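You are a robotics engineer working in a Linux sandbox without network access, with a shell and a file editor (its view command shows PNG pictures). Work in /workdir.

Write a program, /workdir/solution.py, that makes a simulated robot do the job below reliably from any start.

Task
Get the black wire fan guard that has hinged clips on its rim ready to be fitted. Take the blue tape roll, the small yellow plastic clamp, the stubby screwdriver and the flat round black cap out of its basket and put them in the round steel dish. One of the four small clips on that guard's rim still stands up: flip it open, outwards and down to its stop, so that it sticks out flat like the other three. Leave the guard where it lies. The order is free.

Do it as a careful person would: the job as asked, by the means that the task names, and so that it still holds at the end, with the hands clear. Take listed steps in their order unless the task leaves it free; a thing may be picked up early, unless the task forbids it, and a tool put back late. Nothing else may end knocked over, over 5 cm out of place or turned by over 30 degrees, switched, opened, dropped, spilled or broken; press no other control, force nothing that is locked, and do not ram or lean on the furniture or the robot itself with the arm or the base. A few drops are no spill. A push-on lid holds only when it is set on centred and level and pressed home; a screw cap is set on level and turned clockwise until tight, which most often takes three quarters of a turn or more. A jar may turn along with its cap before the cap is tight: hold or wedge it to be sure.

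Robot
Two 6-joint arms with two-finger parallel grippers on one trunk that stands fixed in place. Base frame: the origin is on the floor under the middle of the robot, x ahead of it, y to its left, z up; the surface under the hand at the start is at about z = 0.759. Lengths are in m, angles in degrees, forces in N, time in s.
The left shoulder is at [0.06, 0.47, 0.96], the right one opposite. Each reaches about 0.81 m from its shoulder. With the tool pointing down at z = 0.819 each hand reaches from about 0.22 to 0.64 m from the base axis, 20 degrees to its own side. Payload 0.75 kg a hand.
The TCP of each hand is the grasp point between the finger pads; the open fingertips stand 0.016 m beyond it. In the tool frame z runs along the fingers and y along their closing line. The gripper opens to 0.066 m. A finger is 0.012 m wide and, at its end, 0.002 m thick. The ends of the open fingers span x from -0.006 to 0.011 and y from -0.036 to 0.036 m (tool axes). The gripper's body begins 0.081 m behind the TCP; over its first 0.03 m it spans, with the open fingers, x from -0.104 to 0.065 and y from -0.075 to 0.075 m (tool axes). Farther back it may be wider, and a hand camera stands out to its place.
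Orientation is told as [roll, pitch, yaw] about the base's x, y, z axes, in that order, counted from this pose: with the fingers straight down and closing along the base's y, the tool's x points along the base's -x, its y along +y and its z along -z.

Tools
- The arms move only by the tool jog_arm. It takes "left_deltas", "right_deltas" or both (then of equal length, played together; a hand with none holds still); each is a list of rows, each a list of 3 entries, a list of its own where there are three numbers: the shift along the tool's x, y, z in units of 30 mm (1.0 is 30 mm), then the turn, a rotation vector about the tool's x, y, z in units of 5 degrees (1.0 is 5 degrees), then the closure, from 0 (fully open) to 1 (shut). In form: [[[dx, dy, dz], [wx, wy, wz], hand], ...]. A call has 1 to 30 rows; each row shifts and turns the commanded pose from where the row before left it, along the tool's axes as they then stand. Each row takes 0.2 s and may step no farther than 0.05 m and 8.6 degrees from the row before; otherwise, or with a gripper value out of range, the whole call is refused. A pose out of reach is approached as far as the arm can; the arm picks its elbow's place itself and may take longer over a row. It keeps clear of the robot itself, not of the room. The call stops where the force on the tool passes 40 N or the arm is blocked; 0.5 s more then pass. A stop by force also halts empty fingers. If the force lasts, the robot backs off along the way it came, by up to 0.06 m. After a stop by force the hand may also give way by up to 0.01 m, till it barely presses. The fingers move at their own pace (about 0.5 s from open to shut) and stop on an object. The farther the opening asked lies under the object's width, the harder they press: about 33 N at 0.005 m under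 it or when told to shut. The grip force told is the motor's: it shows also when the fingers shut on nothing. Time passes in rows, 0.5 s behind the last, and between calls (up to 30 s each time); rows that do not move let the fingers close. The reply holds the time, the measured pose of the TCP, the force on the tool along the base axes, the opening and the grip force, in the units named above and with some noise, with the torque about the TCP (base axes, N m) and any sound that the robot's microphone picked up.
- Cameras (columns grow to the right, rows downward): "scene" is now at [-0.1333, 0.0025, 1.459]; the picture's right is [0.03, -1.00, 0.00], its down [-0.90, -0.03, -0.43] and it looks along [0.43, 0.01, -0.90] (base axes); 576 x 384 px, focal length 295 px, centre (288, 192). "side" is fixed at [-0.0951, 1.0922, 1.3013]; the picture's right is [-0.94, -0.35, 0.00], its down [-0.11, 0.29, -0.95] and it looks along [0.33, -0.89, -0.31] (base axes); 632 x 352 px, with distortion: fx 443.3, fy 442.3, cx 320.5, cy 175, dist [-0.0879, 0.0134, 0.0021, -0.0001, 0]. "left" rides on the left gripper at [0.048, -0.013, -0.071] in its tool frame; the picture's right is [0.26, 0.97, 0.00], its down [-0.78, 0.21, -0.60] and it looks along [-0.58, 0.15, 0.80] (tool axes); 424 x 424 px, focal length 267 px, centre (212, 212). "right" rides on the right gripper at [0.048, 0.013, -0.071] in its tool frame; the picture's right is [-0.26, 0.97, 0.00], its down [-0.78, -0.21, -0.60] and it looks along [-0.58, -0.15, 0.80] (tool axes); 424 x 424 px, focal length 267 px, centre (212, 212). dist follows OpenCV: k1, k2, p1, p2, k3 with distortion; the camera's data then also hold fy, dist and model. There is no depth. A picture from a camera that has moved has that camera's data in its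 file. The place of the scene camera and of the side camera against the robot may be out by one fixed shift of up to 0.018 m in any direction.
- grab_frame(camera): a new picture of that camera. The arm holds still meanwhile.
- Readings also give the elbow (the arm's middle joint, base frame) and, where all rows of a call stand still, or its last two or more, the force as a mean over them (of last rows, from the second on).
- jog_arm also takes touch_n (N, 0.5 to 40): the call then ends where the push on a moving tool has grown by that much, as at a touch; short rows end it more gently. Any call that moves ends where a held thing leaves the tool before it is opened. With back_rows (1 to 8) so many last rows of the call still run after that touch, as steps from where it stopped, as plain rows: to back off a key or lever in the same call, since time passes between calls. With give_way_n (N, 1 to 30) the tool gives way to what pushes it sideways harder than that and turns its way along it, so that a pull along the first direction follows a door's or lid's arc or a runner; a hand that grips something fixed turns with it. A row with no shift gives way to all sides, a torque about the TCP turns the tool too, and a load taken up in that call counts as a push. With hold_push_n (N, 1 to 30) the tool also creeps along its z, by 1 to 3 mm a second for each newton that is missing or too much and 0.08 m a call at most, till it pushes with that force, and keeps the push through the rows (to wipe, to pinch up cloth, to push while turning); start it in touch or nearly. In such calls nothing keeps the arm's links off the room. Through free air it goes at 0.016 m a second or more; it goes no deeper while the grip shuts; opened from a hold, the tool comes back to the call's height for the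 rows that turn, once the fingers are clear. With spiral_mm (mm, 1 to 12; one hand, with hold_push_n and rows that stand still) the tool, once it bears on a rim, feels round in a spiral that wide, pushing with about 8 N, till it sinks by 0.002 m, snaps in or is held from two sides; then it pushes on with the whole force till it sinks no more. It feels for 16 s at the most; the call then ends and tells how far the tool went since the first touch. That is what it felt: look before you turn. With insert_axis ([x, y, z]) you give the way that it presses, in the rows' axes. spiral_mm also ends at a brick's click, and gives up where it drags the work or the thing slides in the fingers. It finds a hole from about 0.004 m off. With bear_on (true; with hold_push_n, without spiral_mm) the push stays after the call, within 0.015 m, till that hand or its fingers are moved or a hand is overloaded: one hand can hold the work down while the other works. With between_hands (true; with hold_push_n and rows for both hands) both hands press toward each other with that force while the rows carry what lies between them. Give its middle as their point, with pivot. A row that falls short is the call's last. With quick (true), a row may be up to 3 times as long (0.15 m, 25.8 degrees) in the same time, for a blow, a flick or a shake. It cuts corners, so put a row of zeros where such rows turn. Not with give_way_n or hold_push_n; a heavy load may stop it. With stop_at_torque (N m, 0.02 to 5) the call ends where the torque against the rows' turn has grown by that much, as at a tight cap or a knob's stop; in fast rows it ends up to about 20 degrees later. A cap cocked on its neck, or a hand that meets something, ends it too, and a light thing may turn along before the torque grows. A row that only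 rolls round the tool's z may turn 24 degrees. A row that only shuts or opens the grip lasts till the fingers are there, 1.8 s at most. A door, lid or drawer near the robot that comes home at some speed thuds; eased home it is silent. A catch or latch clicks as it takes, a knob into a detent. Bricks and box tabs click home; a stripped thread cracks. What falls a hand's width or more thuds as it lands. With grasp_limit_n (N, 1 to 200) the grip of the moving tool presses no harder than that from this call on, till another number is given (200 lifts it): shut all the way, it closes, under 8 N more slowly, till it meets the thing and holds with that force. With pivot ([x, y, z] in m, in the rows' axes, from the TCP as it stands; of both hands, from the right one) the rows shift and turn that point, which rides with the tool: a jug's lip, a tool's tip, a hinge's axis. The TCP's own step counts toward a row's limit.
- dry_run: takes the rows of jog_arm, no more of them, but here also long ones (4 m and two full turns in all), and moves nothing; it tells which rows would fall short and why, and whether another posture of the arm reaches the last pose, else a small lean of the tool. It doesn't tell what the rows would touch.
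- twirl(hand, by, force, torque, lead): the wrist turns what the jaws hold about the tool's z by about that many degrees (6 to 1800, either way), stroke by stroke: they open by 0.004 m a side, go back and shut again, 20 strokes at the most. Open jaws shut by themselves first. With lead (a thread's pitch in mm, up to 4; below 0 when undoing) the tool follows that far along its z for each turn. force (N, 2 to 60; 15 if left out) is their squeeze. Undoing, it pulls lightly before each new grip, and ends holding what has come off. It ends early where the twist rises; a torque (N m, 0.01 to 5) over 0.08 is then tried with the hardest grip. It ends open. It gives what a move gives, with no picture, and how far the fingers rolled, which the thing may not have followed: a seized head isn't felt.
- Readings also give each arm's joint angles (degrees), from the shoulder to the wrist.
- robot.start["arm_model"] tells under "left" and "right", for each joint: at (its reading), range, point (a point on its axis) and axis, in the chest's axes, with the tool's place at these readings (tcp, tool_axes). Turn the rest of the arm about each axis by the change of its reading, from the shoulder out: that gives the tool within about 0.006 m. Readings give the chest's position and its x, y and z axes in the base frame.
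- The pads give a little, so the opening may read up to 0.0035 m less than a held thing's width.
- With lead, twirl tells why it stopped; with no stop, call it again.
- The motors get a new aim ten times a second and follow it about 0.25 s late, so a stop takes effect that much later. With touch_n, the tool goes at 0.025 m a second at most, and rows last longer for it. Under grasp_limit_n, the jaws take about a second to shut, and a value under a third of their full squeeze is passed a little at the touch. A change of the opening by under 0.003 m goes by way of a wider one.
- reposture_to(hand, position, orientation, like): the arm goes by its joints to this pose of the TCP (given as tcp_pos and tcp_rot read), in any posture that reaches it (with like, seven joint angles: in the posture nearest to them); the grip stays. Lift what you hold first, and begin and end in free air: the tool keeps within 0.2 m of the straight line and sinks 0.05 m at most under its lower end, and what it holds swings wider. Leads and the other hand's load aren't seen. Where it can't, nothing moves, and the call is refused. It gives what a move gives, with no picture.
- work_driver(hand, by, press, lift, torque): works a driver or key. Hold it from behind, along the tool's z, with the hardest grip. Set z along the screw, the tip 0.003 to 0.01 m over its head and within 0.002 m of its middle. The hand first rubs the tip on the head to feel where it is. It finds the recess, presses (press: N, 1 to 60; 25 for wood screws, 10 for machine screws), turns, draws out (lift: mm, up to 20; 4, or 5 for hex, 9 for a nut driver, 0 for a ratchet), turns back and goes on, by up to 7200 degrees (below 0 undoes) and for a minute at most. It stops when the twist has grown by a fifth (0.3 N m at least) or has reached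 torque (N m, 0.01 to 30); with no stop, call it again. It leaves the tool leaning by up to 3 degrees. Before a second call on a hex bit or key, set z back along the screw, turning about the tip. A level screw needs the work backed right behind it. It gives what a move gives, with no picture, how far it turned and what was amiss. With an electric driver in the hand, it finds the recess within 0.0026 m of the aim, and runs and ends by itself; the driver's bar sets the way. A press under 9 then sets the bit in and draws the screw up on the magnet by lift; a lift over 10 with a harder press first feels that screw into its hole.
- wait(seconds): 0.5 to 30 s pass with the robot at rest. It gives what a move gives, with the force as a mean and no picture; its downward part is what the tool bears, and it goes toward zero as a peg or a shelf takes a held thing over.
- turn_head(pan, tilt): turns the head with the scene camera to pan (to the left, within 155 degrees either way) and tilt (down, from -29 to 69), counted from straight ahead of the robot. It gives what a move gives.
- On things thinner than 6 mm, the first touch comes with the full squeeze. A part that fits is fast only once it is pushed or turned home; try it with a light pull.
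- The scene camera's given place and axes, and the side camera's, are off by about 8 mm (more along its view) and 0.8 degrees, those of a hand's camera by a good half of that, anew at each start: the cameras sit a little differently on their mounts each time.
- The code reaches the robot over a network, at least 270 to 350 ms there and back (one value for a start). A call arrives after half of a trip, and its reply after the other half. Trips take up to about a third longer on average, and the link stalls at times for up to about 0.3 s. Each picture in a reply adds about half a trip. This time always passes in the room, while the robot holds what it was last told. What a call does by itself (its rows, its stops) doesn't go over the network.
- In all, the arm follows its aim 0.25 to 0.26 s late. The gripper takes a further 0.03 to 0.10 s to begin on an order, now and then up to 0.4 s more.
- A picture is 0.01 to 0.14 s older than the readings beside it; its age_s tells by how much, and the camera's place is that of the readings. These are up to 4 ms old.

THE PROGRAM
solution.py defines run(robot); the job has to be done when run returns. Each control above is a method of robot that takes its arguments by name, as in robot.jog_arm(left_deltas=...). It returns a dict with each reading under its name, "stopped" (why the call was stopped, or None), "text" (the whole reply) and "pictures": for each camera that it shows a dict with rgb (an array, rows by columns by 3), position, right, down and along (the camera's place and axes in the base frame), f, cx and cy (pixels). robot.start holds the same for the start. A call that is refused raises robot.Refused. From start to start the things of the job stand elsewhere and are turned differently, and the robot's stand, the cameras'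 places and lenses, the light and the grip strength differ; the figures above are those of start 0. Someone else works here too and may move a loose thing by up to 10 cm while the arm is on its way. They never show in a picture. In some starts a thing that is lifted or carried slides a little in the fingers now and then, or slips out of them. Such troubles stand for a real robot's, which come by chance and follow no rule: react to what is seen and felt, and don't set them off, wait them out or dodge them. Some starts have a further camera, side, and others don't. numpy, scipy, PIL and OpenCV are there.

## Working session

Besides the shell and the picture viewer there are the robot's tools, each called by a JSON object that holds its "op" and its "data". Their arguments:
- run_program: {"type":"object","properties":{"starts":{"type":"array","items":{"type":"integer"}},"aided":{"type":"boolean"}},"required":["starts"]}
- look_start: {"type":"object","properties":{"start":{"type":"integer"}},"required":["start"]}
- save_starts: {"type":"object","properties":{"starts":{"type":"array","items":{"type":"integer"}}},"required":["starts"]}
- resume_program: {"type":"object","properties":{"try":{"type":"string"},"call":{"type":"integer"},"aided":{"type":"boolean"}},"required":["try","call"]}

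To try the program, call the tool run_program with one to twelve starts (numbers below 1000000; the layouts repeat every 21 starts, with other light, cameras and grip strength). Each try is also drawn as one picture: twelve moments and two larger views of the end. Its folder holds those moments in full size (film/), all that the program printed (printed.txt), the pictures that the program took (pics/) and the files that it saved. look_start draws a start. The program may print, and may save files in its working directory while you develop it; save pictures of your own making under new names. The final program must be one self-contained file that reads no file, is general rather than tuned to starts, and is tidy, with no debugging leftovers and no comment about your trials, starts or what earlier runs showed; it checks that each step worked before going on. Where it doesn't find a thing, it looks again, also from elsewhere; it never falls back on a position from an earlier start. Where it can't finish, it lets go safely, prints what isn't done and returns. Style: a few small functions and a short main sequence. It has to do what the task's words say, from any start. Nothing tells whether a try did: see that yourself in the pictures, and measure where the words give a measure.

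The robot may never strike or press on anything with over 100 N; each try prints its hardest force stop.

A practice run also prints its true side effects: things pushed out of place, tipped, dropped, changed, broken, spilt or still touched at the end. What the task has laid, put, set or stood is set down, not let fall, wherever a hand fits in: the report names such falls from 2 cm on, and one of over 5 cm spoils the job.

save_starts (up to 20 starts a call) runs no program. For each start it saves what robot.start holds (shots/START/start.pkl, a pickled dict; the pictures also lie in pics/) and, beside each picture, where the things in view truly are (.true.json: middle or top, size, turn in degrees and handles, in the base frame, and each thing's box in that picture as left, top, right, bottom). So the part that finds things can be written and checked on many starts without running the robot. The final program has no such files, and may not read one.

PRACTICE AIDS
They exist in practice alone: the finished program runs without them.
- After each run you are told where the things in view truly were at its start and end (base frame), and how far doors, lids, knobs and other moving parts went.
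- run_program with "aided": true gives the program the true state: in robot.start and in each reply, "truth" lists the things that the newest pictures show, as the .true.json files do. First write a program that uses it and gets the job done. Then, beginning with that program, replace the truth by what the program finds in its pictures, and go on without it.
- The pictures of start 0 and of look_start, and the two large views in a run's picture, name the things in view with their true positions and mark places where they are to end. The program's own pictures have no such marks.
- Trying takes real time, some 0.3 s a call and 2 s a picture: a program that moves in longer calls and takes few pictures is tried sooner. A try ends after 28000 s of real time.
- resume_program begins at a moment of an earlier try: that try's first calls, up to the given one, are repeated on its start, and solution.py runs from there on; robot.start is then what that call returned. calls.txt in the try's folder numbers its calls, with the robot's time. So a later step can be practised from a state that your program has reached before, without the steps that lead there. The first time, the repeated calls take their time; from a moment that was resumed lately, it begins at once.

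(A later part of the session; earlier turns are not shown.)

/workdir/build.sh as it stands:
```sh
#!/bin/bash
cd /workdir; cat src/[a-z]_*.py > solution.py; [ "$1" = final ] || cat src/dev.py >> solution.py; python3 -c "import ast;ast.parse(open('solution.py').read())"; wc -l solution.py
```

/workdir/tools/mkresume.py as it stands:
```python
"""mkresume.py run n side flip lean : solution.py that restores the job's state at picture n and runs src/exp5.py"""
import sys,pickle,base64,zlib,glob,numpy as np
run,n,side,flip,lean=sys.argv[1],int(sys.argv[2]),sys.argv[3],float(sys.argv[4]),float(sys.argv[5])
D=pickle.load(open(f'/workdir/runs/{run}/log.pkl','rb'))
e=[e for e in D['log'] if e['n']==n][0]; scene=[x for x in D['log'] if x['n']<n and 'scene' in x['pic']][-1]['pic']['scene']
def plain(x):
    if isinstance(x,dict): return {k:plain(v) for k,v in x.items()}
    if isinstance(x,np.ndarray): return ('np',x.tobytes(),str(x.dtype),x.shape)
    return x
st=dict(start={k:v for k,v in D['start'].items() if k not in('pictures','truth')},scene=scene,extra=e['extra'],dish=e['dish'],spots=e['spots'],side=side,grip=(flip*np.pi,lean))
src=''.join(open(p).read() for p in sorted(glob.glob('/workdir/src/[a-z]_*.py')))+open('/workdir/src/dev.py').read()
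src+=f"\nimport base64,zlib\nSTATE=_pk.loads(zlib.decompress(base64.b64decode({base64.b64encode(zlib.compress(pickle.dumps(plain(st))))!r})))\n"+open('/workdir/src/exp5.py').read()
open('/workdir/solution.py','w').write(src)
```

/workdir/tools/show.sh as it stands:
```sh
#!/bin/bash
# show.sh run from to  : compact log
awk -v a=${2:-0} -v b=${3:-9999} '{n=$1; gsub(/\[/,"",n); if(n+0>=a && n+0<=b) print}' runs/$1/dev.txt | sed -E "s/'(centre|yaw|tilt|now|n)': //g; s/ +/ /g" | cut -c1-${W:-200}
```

{"op": "resume_program", "data": {"try": "013_start16", "call": 150, "aided": true}}

```text
start 16: the program ran to its end; ended at 306 s after 18 calls; force stops 0; side effects: none; picture: runs/019_start16/film.png
truly, at the start (base frame, m): base cap middle [0.45, 0.13, 0.768], turned -90.0 degrees; steel parts dish middle [0.393, -0.161, 0.78], turned 166.0 degrees; plain yoke clamp middle [0.37, 0.13, 0.767], turned -45.0 degrees; insulating tape middle [0.36, 0.21, 0.773], turned -90.0 degrees; stubby screwdriver middle [0.44, 0.21, 0.779], turned 0.0 degrees; left front guard clip middle [0.377, 0.049, 0.815], turned to 0.0 degrees (shut 0.0, open 90.0); left back guard clip middle [0.3, 0.272, 0.797], turned to 90.0 degrees (shut 0.0, open 90.0); rear fan guard middle [0.41, 0.18, 0.784], turned 0.0 degrees; right back guard clip middle [0.468, 0.311, 0.797], turned to 90.0 degrees (shut 0.0, open 90.0); right front guard clip middle [0.549, 0.145, 0.797], turned to 90.0 degrees (shut 0.0, open 90.0)
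truly, at the end (base frame, m): base cap middle [0.379, -0.197, 0.777], turned -89.0 degrees; steel parts dish middle [0.404, -0.183, 0.78], turned 167.0 degrees; plain yoke clamp middle [0.435, -0.152, 0.776], turned -104.0 degrees; insulating tape middle [0.362, 0.212, 0.773], turned -89.0 degrees; stubby screwdriver middle [0.361, -0.015, 0.775], turned 13.0 degrees; left front guard clip middle [0.38, 0.044, 0.797], turned to 90.0 degrees (shut 0.0, open 90.0); rear fan guard middle [0.413, 0.184, 0.784], turned 1.0 degrees; right front guard clip middle [0.552, 0.151, 0.797], turned to 90.0 degrees (shut 0.0, open 90.0); left back guard clip middle [0.302, 0.273, 0.797], turned to 90.0 degrees (shut 0.0, open 90.0); right back guard clip middle [0.469, 0.315, 0.797], turned to 90.0 degrees (shut 0.0, open 90.0); long self-tapping screw middle [0.679, 0.16, 0.763], turned -154.0 degrees; motor screw middle [0.719, 0.147, 0.763], turned 93.0 degrees
truly, parts that move: left front guard clip turns from 0 (shut) to 90 (open) degrees: 0 at the start, 0 to 90 on the way, 90 at the end; left back guard clip turns from 0 (shut) to 90 (open) degrees: 90 at the start, 90 to 90 on the way, 90 at the end; right back guard clip turns from 0 (shut) to 90 (open) degrees: 90 at the start, 90 to 90 on the way, 90 at the end; right front guard clip turns from 0 (shut) to 90 (open) degrees: 90 at the start, 90 to 90 on the way, 90 at the end
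```

```bash
cd /workdir; W=170 tools/show.sh 019_start16 4; python3 tools/mkresume.py 015_start20 83 left 0 0.2
```

```text
[4 284s] mv r [ 0.352 -0.041 0.884 0.262 0. ] err [ 0.7 -0.5 -2.2] [-0.1 0.1] gap 0.0334 33.7 F (-12.0 -19.8 -3.1) elb 63
[5 286s] mv r [ 0.393 -0.03 0.83 0.262 0.4 ] err [1.1 3.2 4.2] [0.1 0.1] gap 0.0334 32.8 F (3.2 2.1 3.9) elb 78
[6 287s] grip right 0.0 0.0339
[7 292s] mv r [ 0.357 -0.04 0.779 0.262 0. ] err [-0. 0.8 -2. ] [0.2 0.1] gap 0.0332 2.8 F (-12.1 -17.7 1.8) elb 68
[8 293s] mv r [ 0.352 -0.041 0.799 0.262 0. ] err [-1.7 -2.1 -6.3] [ 0.2 -0. ] gap 0.0332 3.3 F (12.3 19.4 -7.8) elb 70
[9 295s] mv r [ 0.352 -0.041 0.785 0.262 0. ] err [1.2 1.2 1.5] [-0.1 -0.1] gap 0.0332 3.1 F (-11.6 -16.4 3.2) elb 69
[10 296s] mv r [ 0.352 -0.041 0.773 0.262 0. ] err [2. 1.8 3. ] [-0.1 -0. ] gap 0.0332 3.1 F (1.7 0.2 5.4) elb 69
[11 298s] mv r [ 0.352 -0.041 0.767 0.262 0. ] err [1.3 1.3 1.6] [-0.1 0.1] gap 0.0332 2.9 F (3.5 3.7 4.7) elb 69
[12 299s] mv r [ 0.352 -0.041 0.763 0.262 0. ] err [0.5 1. 3.5] [ 0. -0.] gap 0.0332 3.0 F (-1.8 -5.0 5.4) elb 69
[13 300s] mv r [ 0.352 -0.041 0.759 0.262 0. ] err [1. 2.2 5.9] [0. 0.2] gap 0.0332 2.7 F (3.0 3.4 8.2) elb 69
[14 302s] mv r [ 0.352 -0.041 0.765 0.262 0. ] err [-0.7 1. -0.3] [ 0. -0.1] gap 0.0332 2.3 F (8.4 12.2 -7.8) elb 69
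[14 302s] lower right 1.9
[15 302s] TRUTH {[0.361, -0.018, 0.776], 13.0, 11, 15}
[16 304s] grip right 0.0402 0.0403
[17 306s] mv r [ 0.35 -0.04 0.83 0.264 -0.002] err [0.4 2.1 0.1] [ 0.2 -0.3] gap 0.0403 0.1 F (-0.8 -0.3 -8.5) elb 66
[18 306s] TRUTH {[0.361, -0.015, 0.775], 13.0, 0, 18}
```

{"op": "resume_program", "data": {"try": "015_start20", "call": 83, "aided": true}}

```text
start 20: the program ran to its end; ended at 198 s after 19 calls; force stops 0; side effects: none; picture: runs/020_start20/film.png
truly, at the start (base frame, m): base cap middle [0.45, 0.18, 0.768], turned -90.0 degrees; steel parts dish middle [0.39, -0.05, 0.78], turned -20.0 degrees; plain yoke clamp middle [0.37, 0.18, 0.767], turned -45.0 degrees; insulating tape middle [0.36, 0.26, 0.773], turned -90.0 degrees; stubby screwdriver middle [0.44, 0.26, 0.779], turned 0.0 degrees; left front guard clip middle [0.377, 0.099, 0.815], turned to 0.0 degrees (shut 0.0, open 90.0); right back guard clip middle [0.468, 0.361, 0.797], turned to 90.0 degrees (shut 0.0, open 90.0); left back guard clip middle [0.3, 0.322, 0.797], turned to 90.0 degrees (shut 0.0, open 90.0); rear fan guard middle [0.41, 0.23, 0.784], turned 0.0 degrees; right front guard clip middle [0.549, 0.195, 0.797], turned to 90.0 degrees (shut 0.0, open 90.0); motor screw middle [0.719, 0.197, 0.763], turned 93.0 degrees
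truly, at the end (base frame, m): base cap middle [0.387, -0.021, 0.777], turned -76.0 degrees; steel parts dish middle [0.39, -0.05, 0.78], turned -19.0 degrees; plain yoke clamp middle [0.389, -0.092, 0.776], turned -63.0 degrees; insulating tape middle [0.356, 0.258, 0.773], turned -86.0 degrees; stubby screwdriver middle [0.469, 0.026, 0.775], turned -91.0 degrees; right front guard clip middle [0.549, 0.206, 0.797], turned to 90.0 degrees (shut 0.0, open 90.0); rear fan guard middle [0.408, 0.232, 0.784], turned 4.0 degrees; motor screw middle [0.719, 0.197, 0.763], turned 93.0 degrees; left back guard clip middle [0.293, 0.316, 0.797], turned to 90.0 degrees (shut 0.0, open 90.0); right back guard clip middle [0.458, 0.366, 0.797], turned to 90.0 degrees (shut 0.0, open 90.0); cross-head screwdriver middle [0.855, 0.028, 0.771], turned 43.0 degrees; fan propeller middle [0.632, -0.601, 0.778], turned -90.0 degrees; front end shield middle [0.79, 0.301, 0.772], turned -38.0 degrees
truly, parts that move: left front guard clip turns from 0 (shut) to 90 (open) degrees: 0 at the start, 0 to 0 on the way, 0 at the end; right back guard clip turns from 0 (shut) to 90 (open) degrees: 90 at the start, 90 to 90 on the way, 90 at the end; left back guard clip turns from 0 (shut) to 90 (open) degrees: 90 at the start, 90 to 90 on the way, 90 at the end; right front guard clip turns from 0 (shut) to 90 (open) degrees: 90 at the start, 90 to 90 on the way, 90 at the end; meter switch turns from 0 (shut) to 90 (open) degrees: 0 at the start, 0 to 0 on the way, 0 at the end
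```

```bash
cd /workdir; W=170 tools/show.sh 020_start20 4
```

```text
[4 172s] mv l [ 0.346 -0.041 0.884 -1.055 0.145] err [-0.5 -1.1 -0.9] [-0.1 -0.4] gap 0.0331 32.7 F (0.4 0.7 -6.6) elb 40
[5 175s] mv l [ 0.47 0.048 0.884 -1.571 0.2 ] err [-1.8 -2.1 -2. ] [-0.1 -0.1] gap 0.0331 32.6 F (-23.5 20.3 -4.4) elb 39
[6 177s] mv l [0.47 0.005 0.831 4.712 0.6 ] err [ 1.2 0.4 -0.7] [0.1 0. ] gap 0.0325 33.0 F (3.6 -3.4 4.6) elb 60
[7 178s] grip left 0.0 0.0333
[8 183s] mv l [0.47 0.043 0.78 4.712 0.2 ] err [-0.5 -0.7 0.9] [-0.2 0.1] gap 0.0331 4.9 F (-21.3 20.7 2.0) elb 47
[9 184s] mv l [0.47 0.048 0.8 4.712 0.2 ] err [-0.4 1.2 -2.9] [-0.1 -0.1] gap 0.0331 4.9 F (21.5 -21.5 -6.7) elb 48
[10 186s] mv l [0.47 0.048 0.786 4.712 0.2 ] err [-0.3 -0.8 2.8] [-0.1 0.2] gap 0.0331 4.7 F (0.5 1.7 3.4) elb 49
[11 187s] mv l [0.47 0.048 0.774 4.712 0.2 ] err [ 1.2 -1.4 3.6] [-0.2 0.4] gap 0.0331 5.1 F (2.4 -2.7 4.9) elb 49
[12 189s] mv l [0.47 0.048 0.768 4.712 0.2 ] err [ 0.9 -1.1 3.8] [-0.2 0.4] gap 0.0331 4.6 F (5.8 -4.3 4.3) elb 49
[13 190s] mv l [0.47 0.048 0.764 4.712 0.2 ] err [-0. -0.7 3.1] [-0.1 0.2] gap 0.0331 5.1 F (-15.1 14.5 2.7) elb 50
[14 192s] mv l [0.47 0.048 0.76 4.712 0.2 ] err [ 0.2 -0.9 5.7] [0.2 0.1] gap 0.0331 4.9 F (-15.5 12.8 6.6) elb 49
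[15 193s] mv l [0.47 0.048 0.766 4.712 0.2 ] err [ 0. -1.1 1.4] [0.3 0.1] gap 0.0331 5.2 F (-20.7 20.0 1.9) elb 49
[15 193s] lower left 1.7
[16 193s] TRUTH {[0.466, 0.026, 0.777], -92.0, 11, 16}
[17 196s] grip left 0.0401 0.04
[18 198s] mv l [ 0.469 0.048 0.83 -1.567 0.199] err [-1.4 -1.2 -0.1] [-0.3 0.2] gap 0.04 0.1 F (-3.0 2.4 -8.3) elb 47
[19 198s] TRUTH {[0.469, 0.026, 0.775], -91.0, 0, 19}
```

```bash
cd /workdir && ./build.sh && wc -l solution.py src/*.py && cat src/a_head.py src/b_arm.py
```

```text
1108 solution.py
  1108 solution.py
   112 src/a_head.py
   138 src/b_arm.py
   215 src/c_view.py
    96 src/d_things.py
    67 src/dev.py
   170 src/e_bench.py
    57 src/exp1.py
    19 src/exp2.py
    31 src/exp3.py
    24 src/exp4.py
    20 src/exp5.py
   310 src/f_job.py
  2367 total
"""Empty the fan guard's basket into the steel dish and flip its standing clip open.

The head camera gives a map of the bench. The readings of a hand are some degrees off, so each arm
calibrates itself: its camera against its own fingertips, and its wrist against the rings of the guard.
A thing that no single arm can take all the way is set down on the bench for the other arm.

A pose is (x, y, z, yaw, lean) of the fingertips' middle; a spot is (x, y, yaw) of a thing.
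"""
from itertools import product

import cv2
import numpy as np
from scipy import ndimage
from scipy.optimize import least_squares
from scipy.spatial.transform import Rotation

TABLE = 0.759
UP = np.array([0.0, 0.0, 1.0])
RISE = np.array([0.0, 0.0, 1.0, 0.0, 0.0])

# The arm and its gripper, in tool axes.
JOINTS = [0, 1, 3, 4, 5, 6]
LAG = np.radians([[0.2, 1.6, 0.4, -0.1, 0.15, 0.25], [-0.1, -0.55, -0.35, -0.3, -0.2, 0.0]])  # going down, up
FRICTION = 6.8  # the most that the upward force reads on the way down through free air
REACH, WRIST = 0.575, 0.2155
OPEN = 0.066
TIP = np.array([0.0027, 0.0, 0.0155])
FINGER = [(0.0, -0.005, 0.005, 0.002), (0.02, -0.0085, 0.0093, 0.0095), (0.04, -0.012, 0.014, 0.018),
          (0.05, -0.014, 0.021, 0.022), (0.07, -0.017, 0.024, 0.028)]  # way up, from x, to x, thickness
CAMERA = np.array([[x, y, -0.078] for x in (0.03, 0.066) for y in (-0.03, 0.0, 0.03)])
BODY = np.array([[x, y, -0.0965] for x in np.linspace(-0.107, 0.062, 5) for y in np.linspace(-0.075, 0.075, 5)
                 if abs(x + 0.0225) > 0.08 or abs(y) > 0.07])
GRIPS = [(flip, lean) for flip in (0.0, np.pi) for lean in (0.0, 0.2, 0.4)]
APPROACH, LET_GO = 0.018, 0.007  # opening beyond a thing's width

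# The guard: rings of (radius, height, width, whether a wire or an edge), and (radius, height) profiles.
RIM_R, RIM_Z = 0.130, TABLE + 0.043
RINGS = [(RIM_R, RIM_Z, 0.0045, True), (0.1001, TABLE + 0.0094, 0.0025, True), (0.0233, TABLE + 0.002, 0.003, False)]
BASKET = np.transpose([(0.047, TABLE + 0.004), (0.1, TABLE + 0.009), (0.12, TABLE + 0.018), (RIM_R, RIM_Z)])
CLIPS, PINS = np.array([0, 90, 170, 244]), np.array([39, 218])  # degrees round the rim from one of the clips
CLIP = np.array([[[outward, up, along] for outward in (0.0042, back) for up in (foot, 0.023) for along in (-0.0022, 0.0022)]
                 for back, foot in ((0.0055, 0.0), (0.0075, 0.0195))])  # a standing clip's blade and knob, from its hinge

DISH_R, DISH_Z, DISH_FLOOR_R, DISH_FLOOR_Z = 0.0755, TABLE + 0.042, 0.064, TABLE + 0.014


class Trouble(Exception):
    """A step did not work."""


# ---------------------------------------------------------------- geometry

def turn(axis, angle):
    return cv2.Rodrigues(np.asarray(axis, float) * angle)[0]


def turn_between(first, second):
    """The rotation vector, in base axes, that takes the first orientation to the second."""
    return Rotation.from_matrix(second @ first.T).as_rotvec()


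def heading(angle):
    return np.stack([np.cos(angle), np.sin(angle)], -1)


def bearing(vector):
    return np.arctan2(vector[..., 1], vector[..., 0])


def wrap(angle):
    return (angle + np.pi) % (2 * np.pi) - np.pi


def apart(first, second):
    return np.hypot(first[..., 0] - second[..., 0], first[..., 1] - second[..., 1])


def at(place, *more):
    """The place's x and y followed by further coordinates."""
    return np.stack(np.broadcast_arrays(place[..., 0], place[..., 1], *more), -1)


def raised(poses, z):
    return at(poses, z, poses[..., 3], poses[..., 4])


def angles(count):
    return np.arange(count) * 2 * np.pi / count


def grid(half, cell):
    line = np.arange(-round(half / cell), round(half / cell) + 1) * cell
    return np.stack(np.meshgrid(line, line, indexing="ij"), -1)


def attitude(yaw, lean):
    """Tool axes with the fingers down, leaning toward the yaw; they close level and across it."""
    ahead, cos, sin = at(heading(yaw), 0.0), np.cos(lean)[..., None], np.sin(lean)[..., None]
    return np.stack([-cos * ahead - sin * UP, np.cross(UP, ahead), sin * ahead - cos * UP], -1)


def carried(poses, points):
    """Where points of the tool are at these poses."""
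    return poses[..., None, :3] + points @ attitude(poses[..., 3], poses[..., 4]).swapaxes(-1, -2)


def finger_shape(side, gap):
    """Corners of a finger's cross sections."""
    return np.array([[[x, side * (gap / 2 + y), -up] for x in (back, front) for y in (0, thick)]
                     for up, back, front, thick in FINGER])


# ---------------------------------------------------------------- arms

class Arm:
    """An arm that is steered by its joints' angles, making up for their offsets and their friction."""

    def __init__(self, robot, side):
        model = robot.start["arm_model"][side]
        chest = np.array(robot.start["chest position"])
        self.robot, self.side, sign = robot, side, 1 if side == "left" else -1
        self.zero = np.radians(model["at"])[JOINTS]
        self.range = np.radians(model["range"])[JOINTS]
        self.points = np.array(model["point"])[JOINTS] + chest
        self.axes = np.array([model["axis"][j] / np.linalg.norm(model["axis"][j]) for j in JOINTS])
        self.tool = Rotation.from_matrix(np.transpose(model["tool_axes"])).as_matrix()
        self.tip = np.array(model["tcp"]) + chest + self.tool @ TIP
        self.shoulder = self.points[1]
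        self.home = at(self.shoulder + [0.22, 0.05 * sign, 0], TABLE + 0.22, 0.0, 0.0)
        self.lens = np.array([0.0481, -0.0125 * sign, -0.0712]) - TIP
        self.lens_axes = Rotation.from_matrix(np.transpose([[0.256 * sign, 0.9667, 0.0],
                                                            [-0.7757, 0.2054 * sign, -0.5968],
                                                            [-0.5769, 0.1527 * sign, 0.8024]])).as_matrix()
        self.error = np.zeros(5)  # offsets of two wrist joints, and the shift into the map
        self.guard_views = None  # the views that it was calibrated with
        self.way = np.zeros(6, int)  # 1 where the joint last went up
        self.opening = OPEN
        self.read(robot.start)
        self.command = self.joints

    def forward(self, joints, error=np.zeros(5)):
        """Place, axes and Jacobian of the fingertips at these readings."""
        axes, shift, lines = np.eye(3), error[2:], []
        for axis, point, angle in zip(self.axes, self.points, joints - self.zero + np.r_[0, 0, 0, error[:2], 0]):
            lines.append((axes @ axis, axes @ point + shift))
            joint = turn(axis, angle)
            shift, axes = shift + axes @ (point - joint @ point), axes @ joint
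        tip = axes @ self.tip + shift
        spins, points = np.array(lines).transpose(1, 0, 2)
        return tip, axes @ self.tool, np.vstack([np.cross(spins, tip - points).T, spins.T])

    def inverse(self, place, axes, joints, error=np.zeros(5)):
        """The joint angles for a place and axes of the fingertips, and how far they miss."""
        for _ in range(60):
            tip, tool, jacobian = self.forward(joints, error)
            miss = np.r_[place - tip, turn_between(tool, axes)]
            if np.abs(miss).max() < 2e-5:
                break
            step = np.linalg.solve(jacobian.T @ jacobian + 1e-4 * np.eye(6), jacobian.T @ miss)
            joints = np.clip(joints + np.clip(step, -0.3, 0.3), *self.range.T)
        return joints, np.abs(miss).max()

    def read(self, reply):
        axes = Rotation.from_euler("xyz", reply[self.side + "_tcp_rot"], degrees=True).as_matrix() * [-1, 1, -1]
        rough = np.radians(reply[self.side + "_joint angles"])[JOINTS]
        self.joints = self.inverse(reply[self.side + "_tcp_pos"] + axes @ TIP, axes, rough)[0]
        self.gap, self.push = reply[self.side + "_finger_gap"], reply[self.side + "_ft_force"][2]

    def unwound(self, pose):
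        """The pose with its yaw within half a turn of the arm's own direction."""
        ahead = bearing(pose[:3] - self.shoulder)
        return np.r_[pose[:3], ahead + wrap(pose[3] - ahead), pose[4]]

    def pose(self):
        tip, axes, _ = self.forward(self.joints, self.error)
        return self.unwound(np.r_[tip, bearing(-axes[:, 0]), np.arcsin(-axes[2, 0])])

    def strain(self, poses):
        """A cost that rises steeply toward the ends of the reach and of the wrist's roll."""
        wrist = carried(poses, np.array([[0.0, 0.0, -WRIST]]))[..., 0, :] - self.shoulder - self.error[2:]
        roll = np.abs(wrap(poses[..., 3] - bearing(wrist)))
        return (np.exp((np.linalg.norm(wrist, axis=-1) - REACH) / 0.005) + np.exp((roll - 2.3) / 0.1)
                + 0.15 * roll + 8 * poses[..., 4] ** 2)

    def play(self, commands, rest, **options):
        """Run through these commanded joint angles, then stand still for some rows."""
        closure = float(np.clip(1 - self.opening / OPEN, 0, 1))
        poses = [self.forward(joints)[:2] for joints in [self.command] + commands]
        rows = []
        for (place, axes), (goal, goal_axes) in zip(poses, poses[1:]):
            shift = axes.T @ (goal - goal_axes @ TIP - place + axes @ TIP)
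            spin = np.degrees(axes.T @ turn_between(axes, goal_axes))
            parts = int(max(np.linalg.norm(shift) / 0.049, np.linalg.norm(spin) / 8.5)) + 1
            for part in range(parts):
                step = Rotation.from_rotvec(-spin * part / parts, degrees=True).apply(shift / parts)
                rows.append([(step / 0.03).tolist(), (spin / parts / 5).tolist(), closure])
        rows += [[[0, 0, 0], [0, 0, 0], closure]] * rest
        for first in range(0, len(rows), 30):
            reply = self.robot.jog_arm(**{self.side + "_deltas": rows[first:first + 30]}, **options)
            self.read(reply)
            if reply["stopped"]:
                self.command = self.joints
                raise Trouble(f"the {self.side} arm stopped: {reply['stopped']}")
        self.command = commands[-1] if commands else self.command

    def move(self, path, step=0.03, free=True):
        """Go along straight lines through the poses; what a free move misses is made up for in the next."""
        joints, way, commands, pose = self.joints, self.way, [], self.pose()
        for goal in map(self.unwound, path):
            count = int(max(np.linalg.norm((goal - pose)[:3]) / step, np.linalg.norm((goal - pose)[3:]) / 0.125)) + 1
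            for pose in np.linspace(pose, goal, count + 1)[1:]:
                after, miss = self.inverse(pose[:3], attitude(*pose[3:]), joints, self.error)
                if miss > 0.002:
                    raise Trouble(f"a pose is out of the {self.side} arm's reach")
                way = np.where(np.abs(after - joints) > 3e-4, after > joints, way).astype(int)
                joints = after
                commands.append(joints - LAG[way, range(6)])
        self.way = way
        self.play(commands, 1)
        if free:
            self.command = self.command + 0.8 * (self.joints - joints)

    def lower(self, pose, beyond, hang=0.0):
        """Go down in steps till something is touched, at most so far beyond the pose; tells the height left."""
        clear = max(0.036, hang + 0.004)
        self.move([pose + clear * RISE], step=0.012)
        for height in (0.059, 0.047, 0.035, 0.022, 0.01, 0.004, 0.0, -0.004, -0.008, -0.012):
            if -beyond <= height < clear - 0.01:
                self.move([pose + height * RISE], step=0.006, free=False)
                left = self.pose()[2] - pose[2]
                if left - height > (0.003 if self.push > FRICTION else 0.006 + 0.2 * height):
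                    self.move([pose + left * RISE], free=False)
                    break
        return left

    def lift(self, z):
        pose = self.pose()
        self.move([pose + max(z - pose[2], 0) * RISE], step=0.015)

    def grip(self, opening, squeeze=200):
        self.opening = min(opening, OPEN)
        self.play([], 2, grasp_limit_n=squeeze)

    def holds(self):
        return self.opening == 0 and self.gap > 0.003

    def look(self):
        return View(self.robot.grab_frame(camera=self.side)["pictures"][self.side], self)
```

```bash
cd /workdir && cat src/f_job.py src/dev.py
```

```text
# ---------------------------------------------------------------- the job

def clip_arc(guard, angle, yaw, lean):
    """Poses that lead the fingertips round a clip's hinge, from inside the rim to below its outside."""
    up, outward = np.vstack([0.02 * heading(np.radians([-45, -20, 5, 30, 55, 80])), [-0.009, 0.02]]).T
    return at(guard + (RIM_R + outward)[:, None] * heading(angle), RIM_Z + up + 0.004 * np.sin(lean), yaw, lean)


def clip_outlook(arm, guard, angle, yaw, lean):
    """A pose from which the camera sees a clip from along the rim and a little inside it."""
    sight = 0.085 * heading(yaw) + 0.028 * heading(angle)
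    yaw = bearing(sight) + bearing(arm.lens)
    return at(guard + RIM_R * heading(angle) - sight - (attitude(yaw, lean) @ arm.lens)[:2], RIM_Z + 0.055, yaw, lean)


class Job:
    def __init__(self, robot):
        self.robot, self.bench = robot, Bench()
        self.arms = [Arm(robot, side) for side in ("left", "right")]
        self.clip_is_open, self.clip_was_pushed, self.clip_tries, self.searches = False, False, 0, 0
        self.load = self.taken_from = None

    @property
    def level(self):
        """A height at which the fingertips pass over everything in the way."""
        return RIM_Z + (0.024 if self.clip_is_open else 0.05)

    def travel(self, arm, goal):
        """Go to a pose, on a way that bends back from clutter but keeps a load over the bench."""
        start, goal, detours = arm.pose(), arm.unwound(goal), np.arange(6)
        vias = (start + goal) / 2 - np.outer(detours, [0.03, 0, 0, 0, 0])
        paths = np.concatenate([np.linspace(start, vias, 8), np.linspace(vias, goal, 8)])
        cost = arm.strain(paths) + self.bench.crowding(paths)
        cost += arm.holds() * shortfall(self.bench.look_up(self.bench.to_edge, paths), 0.03, 0.01)
        arm.move([vias[np.argmin(cost.mean(0) + 0.15 * detours)], goal])

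    def park(self, arm):
        if apart(arm.pose(), arm.home) > 0.04:
            if self.bench.guard is None:
                arm.move([arm.home])
            else:
                self.travel(arm, arm.home)

    def use(self, arm):
        """Get the other arm out of the way and have this one calibrated."""
        for other in self.arms:
            if other is not arm:
                self.park(other)
        if arm.guard_views is None:
            self.calibrate(arm)
        return arm

    def nearest(self, place):
        return self.use(min(self.arms, key=lambda arm: apart(arm.shoulder, place)))

    def overlook(self, arm, target, z, swing=0.0):
        """Look at a place from this height, from as close as the arm gets."""
        yaw, backs = bearing(target[:2] - arm.shoulder[:2]) + swing, 0.3 * (z - RIM_Z) + np.arange(40) * 0.01
        poses = at(target[:2] - backs[:, None] * heading(yaw), z, yaw, 0.0)
        self.travel(arm, poses[np.argmin(arm.strain(poses) + self.bench.crowding(poses) + 20 * backs)])
        return arm.look()

    def calibrate(self, arm):
        guard = self.bench.guard
        far = apart(arm.shoulder, guard) > REACH
        views = [self.overlook(arm, guard, z - 0.04 * far, swing / (1 + far)) for z, swing in ((0.96, -0.5), (0.94, 0.5))]
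        calibrate_lens(arm, views)
        error, agree = calibrate_wrist(views, guard)
        if agree < 200:
            raise Trouble(f"the {arm.side} hand's camera does not make out the guard")
        arm.error, arm.guard_views = error, views

    def survey(self):
        """Find the guard, the dish and every thing anew."""
        bench, stored, dish = self.bench, self.bench.stored(), self.bench.dish
        for arm in self.arms:
            self.park(arm)
            arm.guard_views = None
        for pan, tilt in ((0, 58), (25, 58), (-25, 58), (0, 45)):
            self.robot.turn_head(pan=pan, tilt=tilt)
            overview = View(self.robot.grab_frame(camera="scene")["pictures"]["scene"])
            if bench.chart(overview):
                break
        else:
            raise Trouble("the guard and the dish are not in sight")
        for thing in bench.things:
            thing.spot = thing.spot + at(bench.dish - dish, 0.0) if thing in stored else None
        self.inspect_dish()
        self.search(overview)

    def inspect_dish(self, latest=None):
        """Look into the dish and note where it is and what lies in it; thin things may be covered."""
        bench = self.bench
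        view = self.overlook(self.nearest(bench.dish), bench.dish, 0.9)
        dish, score = spot_dish(view, bench.dish, 0.04, 0.001)
        if score < 0.2:
            raise Trouble("the dish is not where it was")
        bench.move_dish(dish)
        covered = any(not thing.is_thin for thing in bench.contents())
        for thing in bench.contents() + bench.missing():
            if not (covered and thing.is_thin and thing in bench.stored() and thing is not latest):
                thing.spot = thing.find(view, at(dish, 0.0), DISH_FLOOR_R, bench)

    def views_around(self, overview):
        """Views of the basket, of the whole bench, then of its parts; each with the middle and radius to search."""
        bench = self.bench
        middle = (bench.guard + bench.dish) / 2
        for view in self.nearest(bench.guard).guard_views:
            yield view, bench.guard, 0.16
        yield overview, middle, 0.38
        parts = [middle + [0, side] for side in (0, 0.15, 0.3, -0.15, -0.3)]
        for target in [bench.guard, bench.dish] + parts:
            for swing in (0.7, -0.7):
                yield self.overlook(self.nearest(target), target, 0.93, swing), target, 0.16

    def search(self, overview):
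        """Look for the things that have no spot; a doubtful find gets a close look."""
        bench = self.bench
        for view, middle, radius in self.views_around(overview):
            for thing in bench.missing()[::-1]:
                spot, likeness = thing.seek(view, at(middle, 0.0), radius, bench)
                if likeness > 0.62 and view is not overview:
                    thing.spot = spot
                elif likeness > 0.3:
                    thing.spot = thing.find(self.overlook(self.nearest(spot), spot, self.level + 0.02), spot, 0.05, bench)
            if not bench.missing():
                return
        self.searches += 1

    def check_clip(self, arm, angle, yaw, lean):
        """Look closely at a clip; tells its exact angle and whether it lies flat."""
        guard = self.bench.guard
        self.travel(arm, clip_outlook(arm, guard, angle, yaw, lean))
        view = arm.look()
        error, agree = fit_rings([view], guard, arm.error, [0.005, 0.005, 0.01, 0.01, 0.001])
        angle, swing, fit = measure_clip(view, guard, angle)
        if agree < 40 or fit < 0.4:
            raise Trouble("the clip is not where it was")
        arm.error = error
        return angle, swing > np.radians(87)

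    def flip_clip(self, arm, angle, yaw, lean):
        """Push a clip outward and down with the shut fingers till it lies flat; tells whether that was needed."""
        for pushes in range(3):
            angle, is_flat = self.check_clip(arm, angle, yaw, lean)
            if is_flat:
                return pushes > 0
            path = clip_arc(self.bench.guard, angle, yaw, lean)
            arm.opening = 0.0
            arm.move([raised(path[0], self.level), path[0] + 0.02 * RISE])
            arm.move([path[0] + 0.003 * RISE], step=0.01)
            arm.move(path[1:], step=0.004, free=False)
            arm.lift(self.level)
            arm.opening, self.clip_was_pushed = OPEN, True
        raise Trouble("the clip does not lie flat")

    def open_clip(self):
        """Go through the clips, from the one that looked least flat, till one is flipped."""
        bench = self.bench
        self.clip_tries += 1
        for angle in bench.clips:
            costs = {}
            for arm, (flip, lean) in product(self.arms, GRIPS):
                way = angle, angle + np.pi / 2 + flip, lean
                poses = np.vstack([clip_arc(bench.guard, *way), clip_outlook(arm, bench.guard, *way)])
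                costs[arm, way] = (arm.strain(poses) + bench.crowding(poses)).max()
            arm, way = min(costs, key=costs.get)
            if costs[arm, way] < 10 and self.flip_clip(self.use(arm), *way):
                break
        self.clip_is_open = self.clip_was_pushed

    def locate(self, arm, thing, spot, grip):
        """Take a close look at a thing; tells whether it lies about where it was thought to."""
        pose = self.bench.hold(thing, spot, *grip)
        self.travel(arm, raised(pose - 0.03 * pose[4] * np.r_[2 * heading(pose[3]), 0, 0, 0], self.level + 0.004))
        thing.spot = thing.find(arm.look(), spot, 0.05, self.bench)
        if thing.spot is None:
            raise Trouble(f"the {thing.name} is not where it was")
        return apart(thing.discs(thing.spot), thing.discs(spot)).max() < 0.012

    def take(self, arm, thing, grip):
        self.load, self.taken_from = thing, (thing.spot, grip)
        arm.opening = min(thing.width + (LET_GO if self.bench.in_dish(thing.spot) else APPROACH), OPEN)
        if arm.lower(self.bench.hold(thing, thing.spot, *grip), 0.012 * thing.is_thin) > 0.009:
            raise Trouble(f"the fingers do not get down beside the {thing.name}")
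        arm.grip(0.0)
        thing.is_set_down = False
        if arm.holds():
            arm.lift(max(self.level, thing.carry_z))
        if not arm.holds():
            raise Trouble(f"the {thing.name} is not in the fingers")

    def carry(self, arm, spot, grip):
        """Bring the load over a spot, so high that it would hit nothing if it swivelled."""
        z = max(self.level, self.load.carry_z)
        if arm.pose()[2] < z - 0.01:
            arm.lift(z)
        self.travel(arm, raised(self.bench.hold(self.load, spot, *grip), z))

    def set_down(self, arm, spot, grip):
        """Lower the load onto a spot and tell the height left."""
        thing = self.load
        left = arm.lower(self.bench.hold(thing, spot, *grip), 0.012, thing.hang)
        if left > 0.025 and not (thing.is_round or thing.is_thin):
            self.lay_flat(arm, grip)
            raise Trouble(f"the {thing.name} has swivelled in the fingers")
        return left

    def lay_flat(self, arm, grip):
        """Tilt a load that hangs tip down, and lead its handle down round the tip, loosely held, on the bare bench."""
        thing, spot = self.load, self.bench.clear_spot(self.load, arm, grip)
        pose, pitches = self.bench.hold(thing, spot, *grip), np.linspace(1.2, 0.4, 6)
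        shifts = np.outer(thing.length * (1 - np.cos(pitches)), heading(spot[2]))
        path = pose + at(shifts, thing.length * np.sin(pitches) - 0.01, 0, np.linspace(0.4, 0, 6) * np.cos(grip[0]))
        self.carry(arm, spot, grip)
        arm.move([raised(path[0], thing.carry_z), path[0] + 0.015 * RISE])
        arm.grip(0.0, squeeze=4)
        arm.move(path, step=0.005, free=False)
        arm.lower(pose, 0.012)
        self.let_go(arm)

    def put(self, arm, thing, spot, grip):
        bench = self.bench
        self.carry(arm, spot, grip)
        if bench.in_dish(spot):
            dish, score = spot_dish(arm.look(), bench.dish, 0.02, 0.001)
            if score < 0.18:
                raise Trouble("the dish is not where it was")
            spot = spot + at(dish - bench.dish, 0.0)
            bench.move_dish(dish)
        left = self.set_down(arm, spot, grip)
        if not arm.holds():
            raise Trouble(f"the {thing.name} has slipped out")
        if left > min(0.016 + 0.004 * thing.failures, 0.03):
            raise Trouble(f"the {thing.name} does not get down")
        self.let_go(arm)
        thing.spot, thing.is_set_down = spot, True

    def let_go(self, arm):
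        arm.grip(arm.gap + LET_GO)
        arm.lift(self.level + 0.004)
        arm.opening = OPEN

    def advance(self, thing):
        """Bring a thing into the dish, or to where the next leg of its way begins."""
        bench = self.bench
        arm, grip, start, goal = bench.plan(thing, self.arms)
        thing.failures += 1
        if self.locate(self.use(arm), thing, start, grip):
            self.take(arm, thing, grip)
            self.put(arm, thing, goal, grip)
            if bench.in_dish(goal):
                expected = {thing, *bench.stored()}
                self.inspect_dish(thing)
                if expected - set(bench.stored()):
                    raise Trouble("not everything that was put in the dish is seen to lie there")
        thing.failures -= 1

    def free_hands(self):
        """Put back what a hand still holds, and raise the hands."""
        for arm in self.arms:
            if arm.holds():
                self.carry(arm, *self.taken_from)
                self.set_down(arm, *self.taken_from)
            if arm.opening < OPEN or arm.pose()[2] < self.level - 0.01:
                self.let_go(arm)

    def step(self):
        """Do the next piece of work; tells whether there was any."""
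        bench = self.bench
        waiting = [thing for thing in bench.things if thing not in bench.stored() + bench.missing() and thing.failures < 8]
        if not self.clip_is_open and self.clip_tries < 4:
            self.open_clip()
        elif waiting:
            self.advance(waiting[0])
        elif bench.missing() and self.searches < 3:
            raise Trouble(f"the {bench.missing()[0].name} is not to be seen")
        else:
            return False
        return True

    def undone(self):
        left = [f"the {thing.name} is not laid in the dish" for thing in self.bench.things if thing not in self.bench.stored()]
        return left + ["the clip is not open"] * (not self.clip_is_open)


def attempt(robot, *steps):
    """Run steps till one goes wrong; tells whether none did."""
    try:
        for step in steps:
            step()
    except (Trouble, robot.Refused) as trouble:
        print("Trouble:", trouble)
        return False
    return True


def run(robot):
    job = Job(robot)

    def work():
        for _ in range(30):
            if not job.step():
                return

    for _ in range(14):
        if attempt(robot, job.free_hands, job.survey, work):
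            break
    attempt(robot, job.free_hands, lambda: [job.park(arm) for arm in job.arms])
    print("Not done: " + "; ".join(job.undone()) if job.undone() else "Done.")


# ---- development only
import pickle as _pk, inspect as _insp, traceback as _tb
NAMES = dict(zip(("stubby screwdriver", "black cap", "tape roll", "yellow clamp"), ('stubby screwdriver', 'base cap', 'insulating tape', 'plain yoke clamp')))
class Rec:
    def __init__(s, robot):
        s._r = robot; s.start = robot.start; s.Refused = robot.Refused; s.log = []; s.last = robot.start; s.truth = {}
        s.f = open('dev.txt', 'w'); s.n = 0; s._t(robot.start)
    def _t(s, r):
        for t in r.get('truth', []): s.truth[t['name']] = dict(t, n=s.n)
    def __getattr__(s, name):
        fn = getattr(s._r, name)
        def call(**kw):
            r = fn(**kw); s.n += 1; s._t(r)
            if name == 'grab_frame':
                B = JOB[0].bench
                s.log.append(dict(n=s.n, pic=r['pictures'], truth=dict(s.truth), extra=EXTRA(), why=[f.function for f in _insp.stack(0)[1:8] if not f.function.startswith(('_', 'wrapped'))],
                                  guard=B.guard, dish=B.dish, spots={t.name: t.spot for t in B.things}))
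            elif 'time_s' in r: s.last = r
            if r.get('stopped'): say('STOPPED', r['stopped'], '|', r['text'][:200].replace('\n', ';'))
            for line in r['text'].split('\n'):
                if 'sound' in line or 'heard' in line: say('SOUND', line)
            return r
        return call
    def save(s):
        _pk.dump(dict(start=s.start, log=s.log), open('log.pkl', 'wb')); s.f.flush()
REC = None; JOB = []
def EXTRA(): return {a.side: dict(error=a.error.copy(), lens=a.lens.copy(), joints=a.joints.copy(), gap=a.gap) for a in JOB[0].arms}
def _fmt(x):
    if isinstance(x, np.ndarray): return np.array2string(x, precision=4, suppress_small=True, max_line_width=200)
    if isinstance(x, (float, np.floating)): return round(float(x), 4)
    if isinstance(x, (tuple, list)): return '(' + ' '.join(str(_fmt(y)) for y in x) + ')'
    return getattr(x, 'name', None) or getattr(x, 'side', None) or (x if isinstance(x, (str, int, bool, np.bool_, dict)) or x is None else '.')
def say(*a): print(f'[{REC.n} {REC.last["time_s"]:.0f}s]', *map(_fmt, a), file=REC.f, flush=True)
def tr(name):
    t = REC.truth.get(NAMES.get(name, name), {}); return {k: t[k] for k in ('centre', 'yaw', 'tilt', 'now', 'n') if k in t}
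def _hook(owner, name, after):
    fn = owner[name] if isinstance(owner, dict) else getattr(owner, name)
    def wrapped(*a, **k):
        r = fn(*a, **k); after(r, *a, **k); return r
    owner.__setitem__(name, wrapped) if isinstance(owner, dict) else setattr(owner, name, wrapped)
_hook(Job, '__init__', lambda r, s, robot: JOB.append(s))
def _mv(r, s, path, **k):
    e = s.pose() - s.unwound(path[-1]); say('      mv', s.side[0], path[-1].round(3), 'err', (e[:3] * 1e3).round(1), np.degrees(e[3:]).round(1), 'gap', s.gap, REC.last[s.side + '_finger_force'], 'F', REC.last[s.side + '_ft_force'], 'elb', int(np.degrees(s.joints[2])))
_hook(Arm, 'move', _mv)
_hook(Arm, 'lower', lambda r, s, *a: say('   lower', s, round(r * 1e3, 1)))
_hook(Arm, 'grip', lambda r, s, o, **k: say('   grip', s, o, s.gap))
_hook(Thing, 'seek', lambda r, s, v, near, half, *b: say('  seek', s, near, half, '->', r, tr(s.name)))
_hook(Bench, 'plan', lambda r, s, t, arms: say('PLAN', t, r, s.debug))
_hook(Bench, 'chart', lambda r, s, v: say('CHART', r, s.scores, s.guard, s.dish, tr('rear fan guard'), tr('steel parts dish')))
_hook(Job, 'calibrate', lambda r, s, a: say('CAL', a, a.lens + TIP, np.degrees(a.error[:2]), a.error[2:]))
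_hook(Job, 'open_clip', lambda r, s: say('CLIP', tr('left front guard clip'), tr('rear fan guard')))
_hook(globals(), 'fit_rings', lambda r, v, c, b, d: say('  rings', r[1], (r[0] - b) * 1e3))
_hook(globals(), 'find_clips', lambda r, *a: say('  clips', np.degrees(r)))
_hook(globals(), 'measure_clip', lambda r, *a: say('  mark', np.degrees(r[0]), np.degrees(r[1]), r[2], tr('left front guard clip')))
_hook(globals(), 'spot_dish', lambda r, v, near, *a: say('  dish', r, (r[0] - near) * 1e3, tr('steel parts dish')))
_print = print
def print(*a, **k):
    _print(*a, **k)
    if 'file' not in k: say('PRINT', *map(str, a))
_run = run
def run(robot):
    global REC
    REC = Rec(robot)
    try: _run(REC)
    finally: REC.save()
```

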